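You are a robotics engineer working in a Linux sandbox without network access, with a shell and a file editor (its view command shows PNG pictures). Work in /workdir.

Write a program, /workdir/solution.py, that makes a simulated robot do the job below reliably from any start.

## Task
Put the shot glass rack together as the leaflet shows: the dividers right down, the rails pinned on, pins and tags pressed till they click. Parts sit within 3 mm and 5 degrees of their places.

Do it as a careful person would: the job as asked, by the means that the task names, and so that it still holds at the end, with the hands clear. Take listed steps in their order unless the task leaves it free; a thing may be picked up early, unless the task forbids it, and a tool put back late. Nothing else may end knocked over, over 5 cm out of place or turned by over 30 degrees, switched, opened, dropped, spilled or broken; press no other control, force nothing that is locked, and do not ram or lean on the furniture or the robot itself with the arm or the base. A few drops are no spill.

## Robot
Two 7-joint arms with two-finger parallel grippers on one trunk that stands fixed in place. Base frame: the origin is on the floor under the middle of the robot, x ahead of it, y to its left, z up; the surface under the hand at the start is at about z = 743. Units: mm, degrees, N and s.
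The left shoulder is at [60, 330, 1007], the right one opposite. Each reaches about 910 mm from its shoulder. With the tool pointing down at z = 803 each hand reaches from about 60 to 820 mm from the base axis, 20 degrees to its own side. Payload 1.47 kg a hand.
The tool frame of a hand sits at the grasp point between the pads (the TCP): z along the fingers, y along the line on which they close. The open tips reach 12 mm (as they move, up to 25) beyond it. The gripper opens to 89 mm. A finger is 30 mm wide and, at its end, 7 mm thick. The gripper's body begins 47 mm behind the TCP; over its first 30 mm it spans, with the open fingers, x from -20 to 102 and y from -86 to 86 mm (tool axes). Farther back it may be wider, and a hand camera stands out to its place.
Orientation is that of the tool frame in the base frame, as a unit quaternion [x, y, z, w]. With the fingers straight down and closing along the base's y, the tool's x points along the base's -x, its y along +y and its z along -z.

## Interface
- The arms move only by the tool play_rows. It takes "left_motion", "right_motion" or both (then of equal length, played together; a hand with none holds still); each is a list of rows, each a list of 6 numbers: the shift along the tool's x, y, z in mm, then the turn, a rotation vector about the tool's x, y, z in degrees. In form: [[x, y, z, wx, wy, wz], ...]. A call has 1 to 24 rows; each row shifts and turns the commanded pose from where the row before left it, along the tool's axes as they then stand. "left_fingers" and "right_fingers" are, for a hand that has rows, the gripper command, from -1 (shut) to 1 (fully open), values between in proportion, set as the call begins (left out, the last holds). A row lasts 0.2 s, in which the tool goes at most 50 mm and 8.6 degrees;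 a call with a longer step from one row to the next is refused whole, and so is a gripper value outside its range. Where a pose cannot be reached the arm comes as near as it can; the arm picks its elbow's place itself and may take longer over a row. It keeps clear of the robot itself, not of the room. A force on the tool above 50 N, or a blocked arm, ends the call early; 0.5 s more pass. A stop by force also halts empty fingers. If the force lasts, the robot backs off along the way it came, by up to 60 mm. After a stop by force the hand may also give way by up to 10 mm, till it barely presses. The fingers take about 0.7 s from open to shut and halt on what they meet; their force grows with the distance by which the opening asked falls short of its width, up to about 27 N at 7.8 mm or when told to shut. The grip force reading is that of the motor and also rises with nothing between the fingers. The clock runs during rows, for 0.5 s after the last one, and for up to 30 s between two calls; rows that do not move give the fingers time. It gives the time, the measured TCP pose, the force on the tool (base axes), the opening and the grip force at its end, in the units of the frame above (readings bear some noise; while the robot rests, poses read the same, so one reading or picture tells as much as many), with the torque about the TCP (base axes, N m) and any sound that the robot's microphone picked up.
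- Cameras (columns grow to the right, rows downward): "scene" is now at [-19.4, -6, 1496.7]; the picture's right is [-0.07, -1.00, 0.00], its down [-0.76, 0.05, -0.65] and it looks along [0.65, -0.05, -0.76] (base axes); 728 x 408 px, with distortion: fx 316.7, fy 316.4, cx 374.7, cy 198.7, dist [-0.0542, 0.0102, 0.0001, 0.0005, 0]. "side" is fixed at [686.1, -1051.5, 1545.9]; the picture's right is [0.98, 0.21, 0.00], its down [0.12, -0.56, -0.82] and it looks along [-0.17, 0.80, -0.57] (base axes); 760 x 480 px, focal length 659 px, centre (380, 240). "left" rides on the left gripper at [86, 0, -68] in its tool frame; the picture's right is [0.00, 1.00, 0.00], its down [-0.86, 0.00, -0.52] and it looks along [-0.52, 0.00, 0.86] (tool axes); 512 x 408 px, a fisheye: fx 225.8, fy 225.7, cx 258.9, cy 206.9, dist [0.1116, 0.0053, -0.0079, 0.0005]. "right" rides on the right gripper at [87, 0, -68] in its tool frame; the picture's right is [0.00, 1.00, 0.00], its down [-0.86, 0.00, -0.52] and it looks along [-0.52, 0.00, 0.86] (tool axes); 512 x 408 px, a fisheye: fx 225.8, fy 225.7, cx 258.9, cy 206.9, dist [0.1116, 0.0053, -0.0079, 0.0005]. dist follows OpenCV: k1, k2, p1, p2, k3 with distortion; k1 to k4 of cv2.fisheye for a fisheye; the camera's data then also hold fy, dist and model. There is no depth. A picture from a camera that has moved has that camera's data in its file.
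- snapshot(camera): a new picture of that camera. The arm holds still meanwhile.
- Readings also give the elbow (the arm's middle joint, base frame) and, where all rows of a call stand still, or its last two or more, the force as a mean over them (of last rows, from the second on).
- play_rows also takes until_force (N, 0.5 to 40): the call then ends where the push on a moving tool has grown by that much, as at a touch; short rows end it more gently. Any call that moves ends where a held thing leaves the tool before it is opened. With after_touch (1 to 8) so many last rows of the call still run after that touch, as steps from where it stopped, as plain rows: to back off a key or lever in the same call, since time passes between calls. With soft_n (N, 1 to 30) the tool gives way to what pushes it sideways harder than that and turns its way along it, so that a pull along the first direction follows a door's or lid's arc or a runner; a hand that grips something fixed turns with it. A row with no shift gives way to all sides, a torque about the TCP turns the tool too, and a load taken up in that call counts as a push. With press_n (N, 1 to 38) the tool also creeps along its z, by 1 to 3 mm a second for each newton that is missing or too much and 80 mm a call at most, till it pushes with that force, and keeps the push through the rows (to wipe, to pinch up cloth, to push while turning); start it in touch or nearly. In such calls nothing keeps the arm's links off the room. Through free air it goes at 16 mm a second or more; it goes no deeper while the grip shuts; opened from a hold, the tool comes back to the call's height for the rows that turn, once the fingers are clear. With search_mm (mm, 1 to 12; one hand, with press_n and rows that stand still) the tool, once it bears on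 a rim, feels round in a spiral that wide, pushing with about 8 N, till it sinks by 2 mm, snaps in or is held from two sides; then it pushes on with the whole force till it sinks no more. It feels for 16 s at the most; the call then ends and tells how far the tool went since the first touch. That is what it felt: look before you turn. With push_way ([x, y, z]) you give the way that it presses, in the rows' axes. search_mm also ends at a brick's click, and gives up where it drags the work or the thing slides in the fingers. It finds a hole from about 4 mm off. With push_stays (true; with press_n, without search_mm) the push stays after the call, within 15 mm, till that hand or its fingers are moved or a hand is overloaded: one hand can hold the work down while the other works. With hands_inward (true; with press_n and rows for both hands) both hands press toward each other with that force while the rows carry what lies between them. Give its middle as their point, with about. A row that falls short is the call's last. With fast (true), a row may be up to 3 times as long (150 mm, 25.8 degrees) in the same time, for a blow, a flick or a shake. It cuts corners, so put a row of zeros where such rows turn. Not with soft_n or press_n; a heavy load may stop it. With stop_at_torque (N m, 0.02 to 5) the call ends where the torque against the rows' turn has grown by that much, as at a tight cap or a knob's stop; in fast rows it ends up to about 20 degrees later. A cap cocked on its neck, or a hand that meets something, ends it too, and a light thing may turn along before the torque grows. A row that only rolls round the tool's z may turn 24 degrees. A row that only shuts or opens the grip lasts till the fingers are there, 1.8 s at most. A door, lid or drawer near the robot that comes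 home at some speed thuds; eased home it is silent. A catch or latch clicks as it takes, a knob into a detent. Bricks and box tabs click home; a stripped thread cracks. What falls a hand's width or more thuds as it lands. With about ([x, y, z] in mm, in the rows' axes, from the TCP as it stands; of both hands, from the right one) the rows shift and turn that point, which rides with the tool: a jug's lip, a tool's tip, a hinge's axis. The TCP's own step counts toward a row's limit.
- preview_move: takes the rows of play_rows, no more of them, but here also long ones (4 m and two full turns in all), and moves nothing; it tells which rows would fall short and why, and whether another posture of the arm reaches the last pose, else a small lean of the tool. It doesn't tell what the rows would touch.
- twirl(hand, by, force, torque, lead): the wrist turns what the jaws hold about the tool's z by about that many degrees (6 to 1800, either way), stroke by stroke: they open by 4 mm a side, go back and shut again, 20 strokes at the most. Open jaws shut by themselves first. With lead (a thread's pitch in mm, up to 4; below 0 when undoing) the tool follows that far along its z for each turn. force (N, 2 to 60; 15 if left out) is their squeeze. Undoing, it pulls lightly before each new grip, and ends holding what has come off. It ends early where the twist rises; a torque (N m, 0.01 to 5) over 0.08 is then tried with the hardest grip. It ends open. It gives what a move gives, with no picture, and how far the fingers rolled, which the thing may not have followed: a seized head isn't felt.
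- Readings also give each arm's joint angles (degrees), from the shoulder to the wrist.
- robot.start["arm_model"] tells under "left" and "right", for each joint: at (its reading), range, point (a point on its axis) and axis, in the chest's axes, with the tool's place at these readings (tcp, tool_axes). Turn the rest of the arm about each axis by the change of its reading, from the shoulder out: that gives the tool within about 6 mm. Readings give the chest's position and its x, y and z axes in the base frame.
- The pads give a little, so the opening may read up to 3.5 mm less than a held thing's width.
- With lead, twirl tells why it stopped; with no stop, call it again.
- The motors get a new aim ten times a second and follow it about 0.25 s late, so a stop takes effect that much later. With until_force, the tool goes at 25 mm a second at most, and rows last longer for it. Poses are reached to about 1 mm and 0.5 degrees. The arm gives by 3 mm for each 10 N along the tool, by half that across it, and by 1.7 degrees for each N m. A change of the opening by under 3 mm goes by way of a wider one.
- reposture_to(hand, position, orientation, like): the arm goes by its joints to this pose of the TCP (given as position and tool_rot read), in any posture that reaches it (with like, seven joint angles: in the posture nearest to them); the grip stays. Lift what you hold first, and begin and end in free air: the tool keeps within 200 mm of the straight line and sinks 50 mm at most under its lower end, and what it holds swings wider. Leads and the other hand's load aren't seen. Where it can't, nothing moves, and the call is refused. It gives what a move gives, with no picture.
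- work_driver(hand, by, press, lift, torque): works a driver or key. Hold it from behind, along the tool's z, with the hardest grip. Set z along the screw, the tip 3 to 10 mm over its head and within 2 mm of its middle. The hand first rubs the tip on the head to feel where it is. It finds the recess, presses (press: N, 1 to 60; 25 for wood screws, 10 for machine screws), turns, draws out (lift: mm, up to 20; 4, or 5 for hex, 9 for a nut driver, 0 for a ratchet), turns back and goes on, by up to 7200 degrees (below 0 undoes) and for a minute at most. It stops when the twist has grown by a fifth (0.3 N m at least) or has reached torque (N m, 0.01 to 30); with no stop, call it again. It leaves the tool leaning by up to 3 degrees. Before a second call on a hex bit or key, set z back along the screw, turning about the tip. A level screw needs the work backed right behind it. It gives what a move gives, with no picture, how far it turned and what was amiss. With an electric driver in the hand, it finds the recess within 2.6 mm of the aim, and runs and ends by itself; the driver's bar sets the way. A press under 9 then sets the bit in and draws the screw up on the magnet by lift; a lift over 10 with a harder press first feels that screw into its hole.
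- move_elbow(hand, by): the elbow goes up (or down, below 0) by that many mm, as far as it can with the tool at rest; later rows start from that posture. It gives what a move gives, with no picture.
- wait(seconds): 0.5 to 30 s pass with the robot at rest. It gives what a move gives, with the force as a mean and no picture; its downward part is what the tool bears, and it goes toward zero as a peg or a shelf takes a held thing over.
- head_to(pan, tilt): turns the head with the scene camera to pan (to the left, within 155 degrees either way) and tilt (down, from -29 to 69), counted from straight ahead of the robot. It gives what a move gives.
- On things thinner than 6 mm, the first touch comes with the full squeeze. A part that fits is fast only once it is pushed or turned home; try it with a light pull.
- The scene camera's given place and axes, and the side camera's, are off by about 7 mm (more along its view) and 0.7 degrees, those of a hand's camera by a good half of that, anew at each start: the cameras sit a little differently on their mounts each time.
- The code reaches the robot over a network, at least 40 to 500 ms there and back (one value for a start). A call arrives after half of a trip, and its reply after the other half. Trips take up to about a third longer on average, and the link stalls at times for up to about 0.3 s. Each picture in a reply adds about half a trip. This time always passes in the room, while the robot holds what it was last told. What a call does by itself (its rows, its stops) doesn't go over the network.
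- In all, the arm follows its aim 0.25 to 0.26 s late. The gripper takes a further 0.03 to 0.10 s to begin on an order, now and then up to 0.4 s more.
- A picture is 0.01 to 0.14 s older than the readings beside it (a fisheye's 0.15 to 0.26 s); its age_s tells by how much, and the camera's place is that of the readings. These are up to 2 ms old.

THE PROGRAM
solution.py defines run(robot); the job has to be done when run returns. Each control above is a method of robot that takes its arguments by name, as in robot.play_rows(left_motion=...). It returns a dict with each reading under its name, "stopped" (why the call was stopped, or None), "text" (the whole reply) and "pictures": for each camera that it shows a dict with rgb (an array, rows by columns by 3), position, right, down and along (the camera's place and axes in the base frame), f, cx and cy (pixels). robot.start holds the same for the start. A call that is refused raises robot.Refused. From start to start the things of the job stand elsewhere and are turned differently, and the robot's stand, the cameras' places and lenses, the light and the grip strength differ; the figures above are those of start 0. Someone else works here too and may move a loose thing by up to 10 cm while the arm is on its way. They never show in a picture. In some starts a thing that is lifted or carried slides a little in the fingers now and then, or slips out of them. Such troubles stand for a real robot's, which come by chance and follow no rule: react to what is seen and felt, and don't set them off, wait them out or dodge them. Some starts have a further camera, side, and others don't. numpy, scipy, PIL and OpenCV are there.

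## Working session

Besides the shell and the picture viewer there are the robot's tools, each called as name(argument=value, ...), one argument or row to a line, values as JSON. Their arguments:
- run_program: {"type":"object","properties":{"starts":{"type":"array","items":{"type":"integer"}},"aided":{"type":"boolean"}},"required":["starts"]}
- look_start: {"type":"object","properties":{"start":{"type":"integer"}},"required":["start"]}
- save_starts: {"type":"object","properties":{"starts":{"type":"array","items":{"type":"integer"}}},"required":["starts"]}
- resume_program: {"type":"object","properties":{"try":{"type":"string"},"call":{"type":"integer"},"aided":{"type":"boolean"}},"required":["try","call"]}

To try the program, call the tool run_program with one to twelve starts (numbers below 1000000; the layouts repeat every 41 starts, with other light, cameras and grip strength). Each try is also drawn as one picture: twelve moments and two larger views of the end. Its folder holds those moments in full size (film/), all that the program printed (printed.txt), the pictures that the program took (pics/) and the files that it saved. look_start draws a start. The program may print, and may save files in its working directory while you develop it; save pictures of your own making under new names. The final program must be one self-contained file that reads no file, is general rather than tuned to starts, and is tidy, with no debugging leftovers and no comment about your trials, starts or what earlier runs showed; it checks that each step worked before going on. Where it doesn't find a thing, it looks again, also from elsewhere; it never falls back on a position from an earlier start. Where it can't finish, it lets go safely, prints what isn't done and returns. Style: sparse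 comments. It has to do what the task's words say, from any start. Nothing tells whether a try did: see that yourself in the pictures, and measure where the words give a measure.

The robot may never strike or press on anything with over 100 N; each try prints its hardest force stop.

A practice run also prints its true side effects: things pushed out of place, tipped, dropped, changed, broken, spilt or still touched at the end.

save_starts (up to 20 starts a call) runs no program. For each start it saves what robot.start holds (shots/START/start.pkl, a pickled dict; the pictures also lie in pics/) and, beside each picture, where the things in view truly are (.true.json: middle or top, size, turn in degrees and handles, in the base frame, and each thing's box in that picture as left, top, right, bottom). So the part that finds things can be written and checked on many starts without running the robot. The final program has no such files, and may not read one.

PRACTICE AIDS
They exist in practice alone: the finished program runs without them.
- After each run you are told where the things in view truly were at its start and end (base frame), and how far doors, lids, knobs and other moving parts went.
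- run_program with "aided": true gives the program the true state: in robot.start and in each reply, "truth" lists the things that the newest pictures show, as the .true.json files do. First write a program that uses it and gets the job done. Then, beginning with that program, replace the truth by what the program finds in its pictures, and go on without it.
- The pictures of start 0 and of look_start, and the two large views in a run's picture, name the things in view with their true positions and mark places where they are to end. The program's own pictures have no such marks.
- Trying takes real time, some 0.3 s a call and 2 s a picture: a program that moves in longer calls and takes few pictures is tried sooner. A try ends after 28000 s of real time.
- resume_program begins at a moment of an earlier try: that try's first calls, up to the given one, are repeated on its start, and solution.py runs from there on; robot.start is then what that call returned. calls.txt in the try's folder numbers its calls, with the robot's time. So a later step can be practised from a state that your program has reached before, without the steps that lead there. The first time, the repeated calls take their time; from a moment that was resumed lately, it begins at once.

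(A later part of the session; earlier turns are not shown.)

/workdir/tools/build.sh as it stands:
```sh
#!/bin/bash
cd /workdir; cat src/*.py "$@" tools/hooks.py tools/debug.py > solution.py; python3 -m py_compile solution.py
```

run_program(
  starts=[124,125,126,127,128,129,130,131,132,133,134,135],
)

```text
start 124: the program ran to its end; ended at 1215 s after 658 calls; force stops 0; side effects: none; picture: runs/028_start124/film.png
truly, at the start (base frame, mm): shot glass rack middle [610.0, 115.0, 773.0], turned -99.0 degrees; long divider middle [619.0, 295.0, 770.0], turned 0.0 degrees; long divider middle [619.0, 331.0, 770.0], turned 0.0 degrees; short divider middle [619.0, 367.0, 770.0], turned 0.0 degrees; short divider middle [619.0, 403.0, 770.0], turned 0.0 degrees; short divider middle [619.0, 439.0, 770.0], turned 0.0 degrees; top rail middle [626.0, -60.0, 749.0], turned -2.0 degrees; top rail middle [628.0, -121.0, 749.0], turned -4.0 degrees; push pin middle [507.0, -192.0, 752.0], turned -80.0 degrees; push pin middle [593.0, -235.0, 749.0], turned 82.0 degrees; push pin middle [609.0, -165.0, 763.0], turned -90.0 degrees; push pin middle [648.0, -195.0, 752.0], turned -105.0 degrees; rack tag middle [793.0, -121.0, 752.0], turned 109.0 degrees; rack tag middle [671.0, -235.0, 752.0], turned -77.0 degrees; wash jet middle [574.0, -350.0, 750.0], turned -90.0 degrees; wash jet middle [626.0, -350.0, 750.0], turned -90.0 degrees
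truly, at the end (base frame, mm): shot glass rack middle [365.0, -1.0, 770.0], turned -90.0 degrees; long divider middle [394.0, 0.0, 772.0], turned -90.0 degrees; long divider middle [334.0, 0.0, 772.0], turned -90.0 degrees; short divider middle [365.0, -61.0, 772.0], turned 0.0 degrees; short divider middle [365.0, 0.0, 772.0], turned 0.0 degrees; short divider middle [364.0, 60.0, 772.0], turned 0.0 degrees; top rail middle [449.0, 0.0, 806.0], turned 90.0 degrees; top rail middle [281.0, -1.0, 806.0], turned 90.0 degrees; push pin middle [281.0, -115.0, 806.0], turned 10.0 degrees; push pin middle [449.0, 114.0, 806.0], turned 1.0 degrees; push pin middle [450.0, -115.0, 806.0], turned 0.0 degrees; push pin middle [280.0, 114.0, 805.0], turned 169.0 degrees; rack tag middle [364.0, 121.0, 799.0], turned 91.0 degrees; rack tag middle [365.0, -123.0, 799.0], turned -89.0 degrees; wide wash arm middle [504.0, -435.0, 756.0], turned -90.0 degrees; wash jet middle [574.0, -405.0, 750.0], turned -90.0 degrees
The rack is together.

start 125: the program ran to its end; ended at 1103 s after 610 calls; force stops 0; side effects: none; picture: runs/028_start125/film.png
truly, at the start (base frame, mm): shot glass rack middle [614.0, 120.0, 773.0], turned -93.0 degrees; long divider middle [619.0, 295.0, 770.0], turned 0.0 degrees; long divider middle [619.0, 331.0, 770.0], turned 0.0 degrees; short divider middle [619.0, 367.0, 770.0], turned 0.0 degrees; short divider middle [619.0, 403.0, 770.0], turned 0.0 degrees; short divider middle [619.0, 439.0, 770.0], turned 0.0 degrees; top rail middle [614.0, -45.0, 749.0], turned -3.0 degrees; top rail middle [617.0, -103.0, 749.0], turned -2.0 degrees; push pin middle [484.0, -197.0, 752.0], turned 112.0 degrees; push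 pin middle [584.0, -276.0, 752.0], turned -8.0 degrees; push pin middle [652.0, -222.0, 749.0], turned -21.0 degrees; push pin middle [660.0, -277.0, 752.0], turned -50.0 degrees; rack tag middle [716.0, -171.0, 755.0], turned 76.0 degrees; rack tag middle [706.0, -218.0, 755.0], turned 155.0 degrees; wash jet middle [574.0, -350.0, 750.0], turned -90.0 degrees; wash jet middle [626.0, -350.0, 750.0], turned -90.0 degrees
truly, at the end (base frame, mm): shot glass rack middle [357.0, -4.0, 770.0], turned -90.0 degrees; long divider middle [387.0, -3.0, 772.0], turned -90.0 degrees; long divider middle [327.0, -4.0, 772.0], turned -90.0 degrees; short divider middle [357.0, -3.0, 772.0], turned 0.0 degrees; short divider middle [358.0, -63.0, 772.0], turned 0.0 degrees; short divider middle [357.0, 57.0, 772.0], turned 0.0 degrees; top rail middle [273.0, -4.0, 806.0], turned 90.0 degrees; top rail middle [442.0, -3.0, 806.0], turned 90.0 degrees; push pin middle [442.0, -118.0, 806.0], turned -6.0 degrees; push pin middle [441.0, 111.0, 806.0], turned -177.0 degrees; push pin middle [273.0, -119.0, 806.0], turned 170.0 degrees; push pin middle [272.0, 110.0, 806.0], turned 176.0 degrees; rack tag middle [357.0, 118.0, 799.0], turned 90.0 degrees; rack tag middle [358.0, -126.0, 799.0], turned 90.0 degrees; wide wash arm middle [504.0, -435.0, 756.0], turned -90.0 degrees; wash jet middle [574.0, -405.0, 750.0], turned -90.0 degrees
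Trying again: the rail is not in its place.
The rack is together.

start 126: the program ran to its end; ended at 1357 s after 743 calls; force stops 0; side effects: none; picture: runs/028_start126/film.png
truly, at the start (base frame, mm): shot glass rack middle [583.0, -3.0, 773.0], turned 165.0 degrees; long divider middle [611.0, 141.0, 744.0], turned -9.0 degrees; long divider middle [619.0, 231.0, 770.0], turned 0.0 degrees; short divider middle [619.0, 267.0, 770.0], turned 0.0 degrees; short divider middle [619.0, 303.0, 770.0], turned 0.0 degrees; short divider middle [619.0, 339.0, 770.0], turned 0.0 degrees; top rail middle [617.0, -162.0, 749.0], turned -3.0 degrees; top rail middle [627.0, -221.0, 749.0], turned 4.0 degrees; push pin middle [482.0, -294.0, 752.0], turned -4.0 degrees; push pin middle [559.0, -265.0, 763.0], turned -90.0 degrees; push pin middle [568.0, -372.0, 752.0], turned -57.0 degrees; push pin middle [687.0, -368.0, 749.0], turned 164.0 degrees; rack tag middle [693.0, -275.0, 755.0], turned -26.0 degrees; rack tag middle [801.0, -313.0, 752.0], turned -99.0 degrees; shot glass rack leaflet middle [886.0, 20.0, 873.0], turned -90.0 degrees; wash jet middle [574.0, -450.0, 750.0], turned -90.0 degrees
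truly, at the end (base frame, mm): shot glass rack middle [362.0, -3.0, 770.0], turned 89.0 degrees; long divider middle [332.0, -3.0, 772.0], turned -91.0 degrees; long divider middle [392.0, -4.0, 772.0], turned -91.0 degrees; short divider middle [362.0, 57.0, 772.0], turned -1.0 degrees; short divider middle [361.0, -3.0, 772.0], turned -1.0 degrees; short divider middle [361.0, -63.0, 772.0], turned -1.0 degrees; top rail middle [446.0, -5.0, 806.0], turned 89.0 degrees; top rail middle [278.0, -2.0, 806.0], turned 89.0 degrees; push pin middle [276.0, -117.0, 806.0], turned -51.0 degrees; push pin middle [445.0, -119.0, 806.0], turned 180.0 degrees; push pin middle [279.0, 112.0, 806.0], turned -28.0 degrees; push pin middle [448.0, 110.0, 806.0], turned 121.0 degrees; rack tag middle [363.0, 119.0, 799.0], turned 89.0 degrees; rack tag middle [360.0, -125.0, 799.0], turned -91.0 degrees; wide wash arm middle [504.0, -535.0, 756.0], turned -90.0 degrees; wash jet middle [574.0, -450.0, 750.0], turned -90.0 degrees
Trying again: the pin slipped from the right hand.
Trying again: the rail is not in its place.
Trying again: the pin did not go in.
The rack is together.

start 127: the program ran to its end; ended at 1396 s after 684 calls; force stops 0; side effects: none; picture: runs/028_start127/film.png
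truly, at the start (base frame, mm): shot glass rack middle [613.0, -58.0, 773.0], turned -83.0 degrees; long divider middle [619.0, 95.0, 770.0], turned 0.0 degrees; long divider middle [619.0, 131.0, 770.0], turned 0.0 degrees; short divider middle [664.0, 167.0, 770.0], turned 0.0 degrees; short divider middle [619.0, 203.0, 770.0], turned 0.0 degrees; short divider middle [619.0, 239.0, 770.0], turned 0.0 degrees; top rail middle [620.0, -255.0, 749.0], turned -3.0 degrees; top rail middle [620.0, -323.0, 749.0], turned -1.0 degrees; push pin middle [550.0, -394.0, 752.0], turned -73.0 degrees; push pin middle [593.0, -431.0, 752.0], turned 179.0 degrees; push pin middle [726.0, -456.0, 747.0], turned -62.0 degrees; push pin middle [689.0, -376.0, 752.0], turned 21.0 degrees; rack tag middle [771.0, -354.0, 755.0], turned 28.0 degrees; rack tag middle [774.0, -446.0, 752.0], turned -161.0 degrees; wash jet middle [574.0, -550.0, 750.0], turned -90.0 degrees; wash jet middle [626.0, -550.0, 750.0], turned -90.0 degrees
truly, at the end (base frame, mm): shot glass rack middle [362.0, -1.0, 770.0], turned -89.0 degrees; long divider middle [392.0, -1.0, 772.0], turned -89.0 degrees; long divider middle [332.0, -2.0, 772.0], turned -89.0 degrees; short divider middle [361.0, 59.0, 772.0], turned 1.0 degrees; short divider middle [363.0, -61.0, 772.0], turned 1.0 degrees; short divider middle [361.0, -1.0, 772.0], turned 1.0 degrees; top rail middle [446.0, 0.0, 806.0], turned 91.0 degrees; top rail middle [278.0, -3.0, 806.0], turned 91.0 degrees; push pin middle [280.0, -118.0, 806.0], turned -169.0 degrees; push pin middle [449.0, -114.0, 806.0], turned -171.0 degrees; push pin middle [444.0, 115.0, 806.0], turned -146.0 degrees; push pin middle [275.0, 111.0, 806.0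], turned 12.0 degrees; rack tag middle [359.0, 121.0, 799.0], turned -89.0 degrees; rack tag middle [364.0, -123.0, 799.0], turned 91.0 degrees; drip dish middle [419.0, 515.0, 751.0], turned -90.0 degrees; barrel seal middle [429.0, 600.0, 753.0], turned -90.0 degrees
The rack is together.

start 128: the program ran to its end; ended at 1447 s after 790 calls; force stops 0; side effects: none; picture: runs/028_start128/film.png
truly, at the start (base frame, mm): shot glass rack middle [645.0, 93.0, 773.0], turned -83.0 degrees; long divider middle [669.0, 245.0, 770.0], turned 0.0 degrees; long divider middle [669.0, 281.0, 770.0], turned 0.0 degrees; short divider middle [679.0, 317.0, 770.0], turned 0.0 degrees; short divider middle [669.0, 353.0, 770.0], turned 0.0 degrees; short divider middle [669.0, 389.0, 770.0], turned 0.0 degrees; top rail middle [681.0, -116.0, 749.0], turned -1.0 degrees; top rail middle [669.0, -157.0, 749.0], turned 0.0 degrees; push pin middle [528.0, -209.0, 752.0], turned -17.0 degrees; push pin middle [575.0, -279.0, 749.0], turned 39.0 degrees; push pin middle [629.0, -323.0, 752.0], turned 25.0 degrees; push pin middle [772.0, -324.0, 752.0], turned 137.0 degrees; rack tag middle [843.0, -238.0, 745.0], turned -130.0 degrees; rack tag middle [841.0, -328.0, 745.0], turned 169.0 degrees; drip dish middle [469.0, 665.0, 751.0], turned -90.0 degrees; barrel seal middle [479.0, 750.0, 753.0], turned -90.0 degrees
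truly, at the end (base frame, mm): shot glass rack middle [412.0, 2.0, 770.0], turned -91.0 degrees; long divider middle [442.0, 2.0, 772.0], turned -91.0 degrees; long divider middle [382.0, 3.0, 772.0], turned -91.0 degrees; short divider middle [413.0, 62.0, 772.0], turned -1.0 degrees; short divider middle [412.0, 2.0, 772.0], turned -1.0 degrees; short divider middle [412.0, -58.0, 772.0], turned 0.0 degrees; top rail middle [328.0, 4.0, 806.0], turned 90.0 degrees; top rail middle [497.0, 1.0, 806.0], turned 89.0 degrees; push pin middle [329.0, 118.0, 806.0], turned -7.0 degrees; push pin middle [495.0, -113.0, 806.0], turned 179.0 degrees; push pin middle [498.0, 116.0, 805.0], turned -172.0 degrees; push pin middle [326.0, -111.0, 806.0], turned 167.0 degrees; rack tag middle [413.0, 124.0, 799.0], turned -91.0 degrees; rack tag middle [411.0, -120.0, 799.0], turned 90.0 degrees; wide wash arm middle [554.0, -485.0, 756.0], turned -90.0 degrees; wash jet middle [624.0, -455.0, 750.0], turned -90.0 degrees
Trying again: the grasp missed the tag.
The rack is together.

start 129: the program ran to its end; ended at 1194 s after 655 calls; force stops 0; side effects: none; picture: runs/028_start129/film.png
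truly, at the start (base frame, mm): shot glass rack middle [595.0, 12.0, 773.0], turned -162.0 degrees; long divider middle [636.0, 180.0, 770.0], turned 0.0 degrees; long divider middle [619.0, 231.0, 770.0], turned 0.0 degrees; short divider middle [619.0, 267.0, 770.0], turned 0.0 degrees; short divider middle [619.0, 303.0, 770.0], turned 0.0 degrees; short divider middle [619.0, 339.0, 770.0], turned 0.0 degrees; top rail middle [631.0, -163.0, 749.0], turned 1.0 degrees; top rail middle [619.0, -207.0, 749.0], turned 0.0 degrees; push pin middle [543.0, -231.0, 750.0], turned -3.0 degrees; push pin middle [517.0, -316.0, 752.0], turned 28.0 degrees; push pin middle [581.0, -338.0, 749.0], turned 30.0 degrees; push pin middle [659.0, -265.0, 763.0], turned -90.0 degrees; rack tag middle [800.0, -222.0, 752.0], turned 116.0 degrees; rack tag middle [663.0, -322.0, 755.0], turned -124.0 degrees; wash jet middle [574.0, -450.0, 750.0], turned -90.0 degrees; wash jet middle [626.0, -450.0, 750.0], turned -90.0 degrees
truly, at the end (base frame, mm): shot glass rack middle [366.0, 3.0, 770.0], turned -89.0 degrees; long divider middle [396.0, 3.0, 772.0], turned 91.0 degrees; long divider middle [335.0, 2.0, 772.0], turned -89.0 degrees; short divider middle [365.0, 63.0, 772.0], turned 0.0 degrees; short divider middle [365.0, 3.0, 772.0], turned 1.0 degrees; short divider middle [366.0, -58.0, 772.0], turned 1.0 degrees; top rail middle [281.0, 1.0, 806.0], turned 91.0 degrees; top rail middle [450.0, 3.0, 806.0], turned 91.0 degrees; push pin middle [280.0, 116.0, 806.0], turned 79.0 degrees; push pin middle [282.0, -113.0, 806.0], turned 174.0 degrees; push pin middle [449.0, 118.0, 806.0], turned 174.0 degrees; push pin middle [451.0, -111.0, 806.0], turned -18.0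 degrees; rack tag middle [364.0, 125.0, 799.0], turned -89.0 degrees; rack tag middle [367.0, -119.0, 799.0], turned -89.0 degrees; wide wash arm middle [504.0, -535.0, 756.0], turned -90.0 degrees; wash jet middle [574.0, -450.0, 750.0], turned -90.0 degrees
Trying again: the long divider did not go in.
Trying again: the long divider did not go in.
The rack is together.

start 130: the program ran to its end; ended at 1625 s after 790 calls; force stops 0; side effects: none; picture: runs/028_start130/film.png
truly, at the start (base frame, mm): shot glass rack middle [619.0, 117.0, 773.0], turned -73.0 degrees; long divider middle [619.0, 295.0, 770.0], turned 0.0 degrees; long divider middle [619.0, 331.0, 770.0], turned 0.0 degrees; short divider middle [619.0, 367.0, 770.0], turned 0.0 degrees; short divider middle [662.0, 402.0, 771.0], turned 8.0 degrees; short divider middle [619.0, 439.0, 770.0], turned 0.0 degrees; top rail middle [619.0, -55.0, 749.0], turned 0.0 degrees; top rail middle [621.0, -126.0, 749.0], turned -1.0 degrees; push pin middle [498.0, -240.0, 749.0], turned 134.0 degrees; push pin middle [534.0, -241.0, 749.0], turned -4.0 degrees; push pin middle [577.0, -190.0, 752.0], turned -78.0 degrees; push pin middle [658.0, -251.0, 749.0], turned 179.0 degrees; rack tag middle [753.0, -191.0, 755.0], turned -98.0 degrees; rack tag middle [768.0, -251.0, 745.0], turned 85.0 degrees; wash jet middle [574.0, -350.0, 750.0], turned -90.0 degrees; wash jet middle [626.0, -350.0, 750.0], turned -90.0 degrees
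truly, at the end (base frame, mm): shot glass rack middle [363.0, 1.0, 770.0], turned -90.0 degrees; long divider middle [333.0, 1.0, 772.0], turned -90.0 degrees; long divider middle [393.0, 1.0, 772.0], turned -90.0 degrees; short divider middle [363.0, 62.0, 772.0], turned 0.0 degrees; short divider middle [363.0, -58.0, 772.0], turned 0.0 degrees; short divider middle [363.0, 2.0, 772.0], turned 0.0 degrees; top rail middle [447.0, 1.0, 806.0], turned 90.0 degrees; top rail middle [279.0, 2.0, 806.0], turned 90.0 degrees; push pin middle [448.0, 116.0, 806.0], turned 79.0 degrees; push pin middle [279.0, -113.0, 806.0], turned 103.0 degrees; push pin middle [279.0, 116.0, 806.0], turned -35.0 degrees; push pin middle [448.0, -113.0, 806.0], turned 179.0 degrees; rack tag middle [363.0, -121.0, 799.0], turned -91.0 degrees; rack tag middle [363.0, 123.0, 799.0], turned 90.0 degrees; wide wash arm middle [504.0, -435.0, 756.0], turned -90.0 degrees; wash jet middle [574.0, -405.0, 750.0], turned -90.0 degrees
Trying again: the grasp missed the long divider.
Trying again: the short divider did not go in.
Trying again: the pin did not go in.
Trying again: the pin did not go in.
Trying again: the pin slipped from the right hand.
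The rack is together.

start 131: the program ran to its end; ended at 1301 s after 710 calls; force stops 0; side effects: none; picture: runs/028_start131/film.png
truly, at the start (base frame, mm): shot glass rack middle [584.0, 9.0, 773.0], turned 77.0 degrees; long divider middle [619.0, 195.0, 770.0], turned 0.0 degrees; long divider middle [619.0, 231.0, 770.0], turned 0.0 degrees; short divider middle [619.0, 267.0, 770.0], turned 0.0 degrees; short divider middle [619.0, 303.0, 770.0], turned 0.0 degrees; short divider middle [619.0, 339.0, 770.0], turned 0.0 degrees; top rail middle [619.0, -155.0, 749.0], turned 0.0 degrees; top rail middle [619.0, -207.0, 749.0], turned 0.0 degrees; push pin middle [519.0, -291.0, 752.0], turned 76.0 degrees; push pin middle [558.0, -234.0, 754.0], turned -7.0 degrees; push pin middle [602.0, -288.0, 752.0], turned -82.0 degrees; push pin middle [664.0, -375.0, 752.0], turned -10.0 degrees; rack tag middle [816.0, -303.0, 752.0], turned 146.0 degrees; rack tag middle [738.0, -343.0, 745.0], turned -119.0 degrees; wash jet middle [574.0, -450.0, 750.0], turned -90.0 degrees
truly, at the end (base frame, mm): shot glass rack middle [364.0, 0.0, 770.0], turned 91.0 degrees; long divider middle [394.0, 0.0, 772.0], turned -89.0 degrees; long divider middle [334.0, -1.0, 772.0], turned -89.0 degrees; short divider middle [363.0, 59.0, 772.0], turned 1.0 degrees; short divider middle [365.0, -60.0, 772.0], turned 1.0 degrees; short divider middle [364.0, -1.0, 772.0], turned 1.0 degrees; top rail middle [280.0, -2.0, 806.0], turned 91.0 degrees; top rail middle [449.0, 1.0, 806.0], turned 91.0 degrees; push pin middle [282.0, -116.0, 806.0], turned 17.0 degrees; push pin middle [447.0, 116.0, 806.0], turned -6.0 degrees; push pin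 middle [278.0, 112.0, 806.0], turned -167.0 degrees; push pin middle [451.0, -113.0, 806.0], turned -177.0 degrees; rack tag middle [367.0, -122.0, 799.0], turned -89.0 degrees; rack tag middle [362.0, 122.0, 799.0], turned -89.0 degrees; wide wash arm middle [504.0, -535.0, 756.0], turned -90.0 degrees; wash jet middle [574.0, -450.0, 750.0], turned -90.0 degrees
The rack is together.

start 132: the program ran to its end; ended at 1160 s after 643 calls; force stops 0; side effects: none; picture: runs/028_start132/film.png
truly, at the start (base frame, mm): shot glass rack middle [652.0, 32.0, 773.0], turned 98.0 degrees; long divider middle [619.0, 195.0, 770.0], turned 0.0 degrees; long divider middle [619.0, 231.0, 770.0], turned 0.0 degrees; short divider middle [619.0, 267.0, 770.0], turned 0.0 degrees; short divider middle [619.0, 303.0, 770.0], turned 0.0 degrees; short divider middle [619.0, 339.0, 770.0], turned 0.0 degrees; top rail middle [624.0, -154.0, 749.0], turned -1.0 degrees; top rail middle [613.0, -231.0, 749.0], turned -4.0 degrees; push pin middle [508.0, -284.0, 763.0], turned -134.0 degrees; push pin middle [571.0, -347.0, 747.0], turned 179.0 degrees; push pin middle [661.0, -303.0, 752.0], turned 42.0 degrees; push pin middle [681.0, -361.0, 749.0], turned 167.0 degrees; rack tag middle [862.0, -289.0, 752.0], turned 127.0 degrees; rack tag middle [864.0, -234.0, 752.0], turned -152.0 degrees; wash jet middle [574.0, -450.0, 750.0], turned -90.0 degrees; wash jet middle [626.0, -450.0, 750.0], turned -90.0 degrees
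truly, at the end (base frame, mm): shot glass rack middle [360.0, -3.0, 770.0], turned 91.0 degrees; long divider middle [389.0, -3.0, 772.0], turned 91.0 degrees; long divider middle [329.0, -3.0, 772.0], turned -89.0 degrees; short divider middle [359.0, 57.0, 772.0], turned 1.0 degrees; short divider middle [360.0, -3.0, 772.0], turned 1.0 degrees; short divider middle [361.0, -63.0, 772.0], turned 1.0 degrees; top rail middle [444.0, -2.0, 806.0], turned 91.0 degrees; top rail middle [276.0, -4.0, 806.0], turned 91.0 degrees; push pin middle [446.0, -116.0, 806.0], turned -44.0 degrees; push pin middle [277.0, -118.0, 806.0], turned 13.0 degrees; push pin middle [274.0, 111.0, 806.0], turned 9.0 degrees; push pin middle [443.0, 113.0, 806.0], turned -131.0 degrees; rack tag middle [361.0, -125.0, 799.0], turned 91.0 degrees; rack tag middle [358.0, 119.0, 799.0], turned -91.0 degrees; wide wash arm middle [504.0, -535.0, 756.0], turned -90.0 degrees; wash jet middle [574.0, -450.0, 750.0], turned -90.0 degrees
Trying again: the long divider did not go in.
Trying again: the long divider did not go in.
Trying again: the right hand does not get to its place.
The rack is together.

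start 133: the program ran to its end; ended at 1104 s after 631 calls; force stops 0; side effects: none; picture: runs/028_start133/film.png
truly, at the start (base frame, mm): shot glass rack middle [598.0, 1.0, 773.0], turned -88.0 degrees; long divider middle [609.0, 186.0, 770.0], turned 9.0 degrees; long divider middle [619.0, 231.0, 770.0], turned 0.0 degrees; short divider middle [619.0, 267.0, 770.0], turned 0.0 degrees; short divider middle [619.0, 303.0, 770.0], turned 0.0 degrees; short divider middle [619.0, 339.0, 770.0], turned 0.0 degrees; top rail middle [610.0, -157.0, 749.0], turned -1.0 degrees; top rail middle [609.0, -215.0, 749.0], turned 1.0 degrees; push pin middle [435.0, -312.0, 747.0], turned -14.0 degrees; push pin middle [597.0, -349.0, 747.0], turned 98.0 degrees; push pin middle [579.0, -298.0, 752.0], turned 85.0 degrees; push pin middle [712.0, -342.0, 748.0], turned -162.0 degrees; rack tag middle [724.0, -255.0, 759.0], turned -90.0 degrees; rack tag middle [779.0, -238.0, 755.0], turned -51.0 degrees; wash jet middle [574.0, -450.0, 750.0], turned -90.0 degrees; wash jet middle [626.0, -450.0, 750.0], turned -90.0 degrees
truly, at the end (base frame, mm): shot glass rack middle [361.0, -3.0, 770.0], turned -90.0 degrees; long divider middle [391.0, -3.0, 772.0], turned -90.0 degrees; long divider middle [331.0, -3.0, 772.0], turned -90.0 degrees; short divider middle [361.0, 57.0, 772.0], turned 0.0 degrees; short divider middle [361.0, -3.0, 772.0], turned 0.0 degrees; short divider middle [361.0, -63.0, 772.0], turned 0.0 degrees; top rail middle [446.0, -3.0, 806.0], turned 90.0 degrees; top rail middle [277.0, -2.0, 806.0], turned 90.0 degrees; push pin middle [445.0, -117.0, 806.0], turned 98.0 degrees; push pin middle [446.0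, 112.0, 806.0], turned 24.0 degrees; push pin middle [277.0, 112.0, 806.0], turned -39.0 degrees; push pin middle [276.0, -117.0, 806.0], turned -178.0 degrees; rack tag middle [361.0, -125.0, 799.0], turned -90.0 degrees; rack tag middle [362.0, 119.0, 799.0], turned 89.0 degrees; wide wash arm middle [504.0, -535.0, 756.0], turned -90.0 degrees; wash jet middle [574.0, -450.0, 750.0], turned -90.0 degrees
The rack is together.

start 134: the program ran to its end; ended at 1041 s after 609 calls; force stops 0; side effects: none; picture: runs/028_start134/film.png
truly, at the start (base frame, mm): shot glass rack middle [601.0, -63.0, 773.0], turned 6.0 degrees; long divider middle [608.0, 62.0, 767.0], turned -3.0 degrees; long divider middle [619.0, 131.0, 770.0], turned 0.0 degrees; short divider middle [619.0, 167.0, 770.0], turned 0.0 degrees; short divider middle [619.0, 203.0, 770.0], turned 0.0 degrees; short divider middle [630.0, 239.0, 770.0], turned 0.0 degrees; top rail middle [615.0, -256.0, 749.0], turned -5.0 degrees; top rail middle [609.0, -304.0, 749.0], turned 0.0 degrees; push pin middle [507.0, -453.0, 747.0], turned 111.0 degrees; push pin middle [550.0, -393.0, 750.0], turned -86.0 degrees; push pin middle [656.0, -410.0, 752.0], turned 75.0 degrees; push pin middle [655.0, -345.0, 763.0], turned 37.0 degrees; rack tag middle [831.0, -422.0, 752.0], turned 31.0 degrees; rack tag middle [707.0, -452.0, 752.0], turned 96.0 degrees; wash jet middle [574.0, -550.0, 750.0], turned -90.0 degrees; wash jet middle [626.0, -550.0, 750.0], turned -90.0 degrees
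truly, at the end (base frame, mm): shot glass rack middle [358.0, -3.0, 770.0], turned 91.0 degrees; long divider middle [388.0, -2.0, 772.0], turned -89.0 degrees; long divider middle [328.0, -3.0, 772.0], turned -89.0 degrees; short divider middle [358.0, 57.0, 772.0], turned 1.0 degrees; short divider middle [358.0, -3.0, 772.0], turned 1.0 degrees; short divider middle [359.0, -63.0, 772.0], turned 1.0 degrees; top rail middle [274.0, -4.0, 806.0], turned 90.0 degrees; top rail middle [443.0, -2.0, 806.0], turned 91.0 degrees; push pin middle [275.0, -118.0, 806.0], turned -30.0 degrees; push pin middle [273.0, 111.0, 805.0], turned 131.0 degrees; push pin middle [442.0, 113.0, 806.0], turned 2.0 degrees; push pin middle [444.0, -116.0, 806.0], turned -142.0 degrees; rack tag middle [357.0, 119.0, 799.0], turned 90.0 degrees; rack tag middle [360.0, -125.0, 799.0], turned 91.0 degrees; drip dish middle [419.0, 515.0, 751.0], turned -90.0 degrees; barrel seal middle [429.0, 600.0, 753.0], turned -90.0 degrees
The rack is together.

start 135: the program ran to its end; ended at 1715 s after 956 calls; force stops 1, the hardest at 50 N; side effects: none; picture: runs/028_start135/film.png
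truly, at the start (base frame, mm): shot glass rack middle [599.0, 155.0, 773.0], turned 177.0 degrees; long divider middle [619.0, 295.0, 770.0], turned 0.0 degrees; long divider middle [619.0, 331.0, 770.0], turned 0.0 degrees; short divider middle [619.0, 367.0, 770.0], turned 0.0 degrees; short divider middle [603.0, 404.0, 770.0], turned 0.0 degrees; short divider middle [619.0, 439.0, 770.0], turned 0.0 degrees; top rail middle [606.0, -65.0, 749.0], turned 0.0 degrees; top rail middle [630.0, -4.0, 749.0], turned 4.0 degrees; push pin middle [589.0, -244.0, 749.0], turned 102.0 degrees; push pin middle [535.0, -184.0, 763.0], turned 49.0 degrees; push pin middle [627.0, -185.0, 763.0], turned 165.0 degrees; push pin middle [680.0, -224.0, 752.0], turned -144.0 degrees; rack tag middle [724.0, -155.0, 759.0], turned -90.0 degrees; rack tag middle [908.0, -168.0, 752.0], turned 156.0 degrees; wide wash arm middle [504.0, -435.0, 756.0], turned -90.0 degrees; wash jet middle [574.0, -405.0, 750.0], turned -90.0 degrees
truly, at the end (base frame, mm): shot glass rack middle [369.0, -2.0, 770.0], turned 89.0 degrees; long divider middle [399.0, -2.0, 772.0], turned -90.0 degrees; long divider middle [338.0, -2.0, 772.0], turned -90.0 degrees; short divider middle [369.0, 58.0, 772.0], turned 0.0 degrees; short divider middle [369.0, -2.0, 772.0], turned 0.0 degrees; short divider middle [368.0, -62.0, 772.0], turned 0.0 degrees; top rail middle [453.0, -3.0, 806.0], turned 89.0 degrees; top rail middle [284.0, -1.0, 806.0], turned 89.0 degrees; push pin middle [283.0, -116.0, 806.0], turned -90.0 degrees; push pin middle [452.0, -117.0, 805.0], turned 139.0 degrees; push pin middle [454.0, 112.0, 806.0], turned -110.0 degrees; push pin middle [285.0, 113.0, 806.0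], turned 86.0 degrees; rack tag middle [367.0, -124.0, 799.0], turned -90.0 degrees; rack tag middle [370.0, 120.0, 799.0], turned 90.0 degrees; wide wash arm middle [504.0, -435.0, 756.0], turned -90.0 degrees; wash jet middle [574.0, -405.0, 750.0], turned -90.0 degrees
Trying again: the right hand was stopped on its way: stopped in row 24 (right hand): the arm was blocked (arm near the robot's body); the commanded pose is now the measured one.
Trying again: the rail is not in its place.
Trying again: the pin did not go in.
Trying again: the pin did not go in.
Trying again: the pin in the left hand is not clear.
Trying again: the pin in the left hand is not clear.
Trying again: the left hand does not get to its place.
Trying again: the right hand finds no way to where it is needed.
The rack is together.
```

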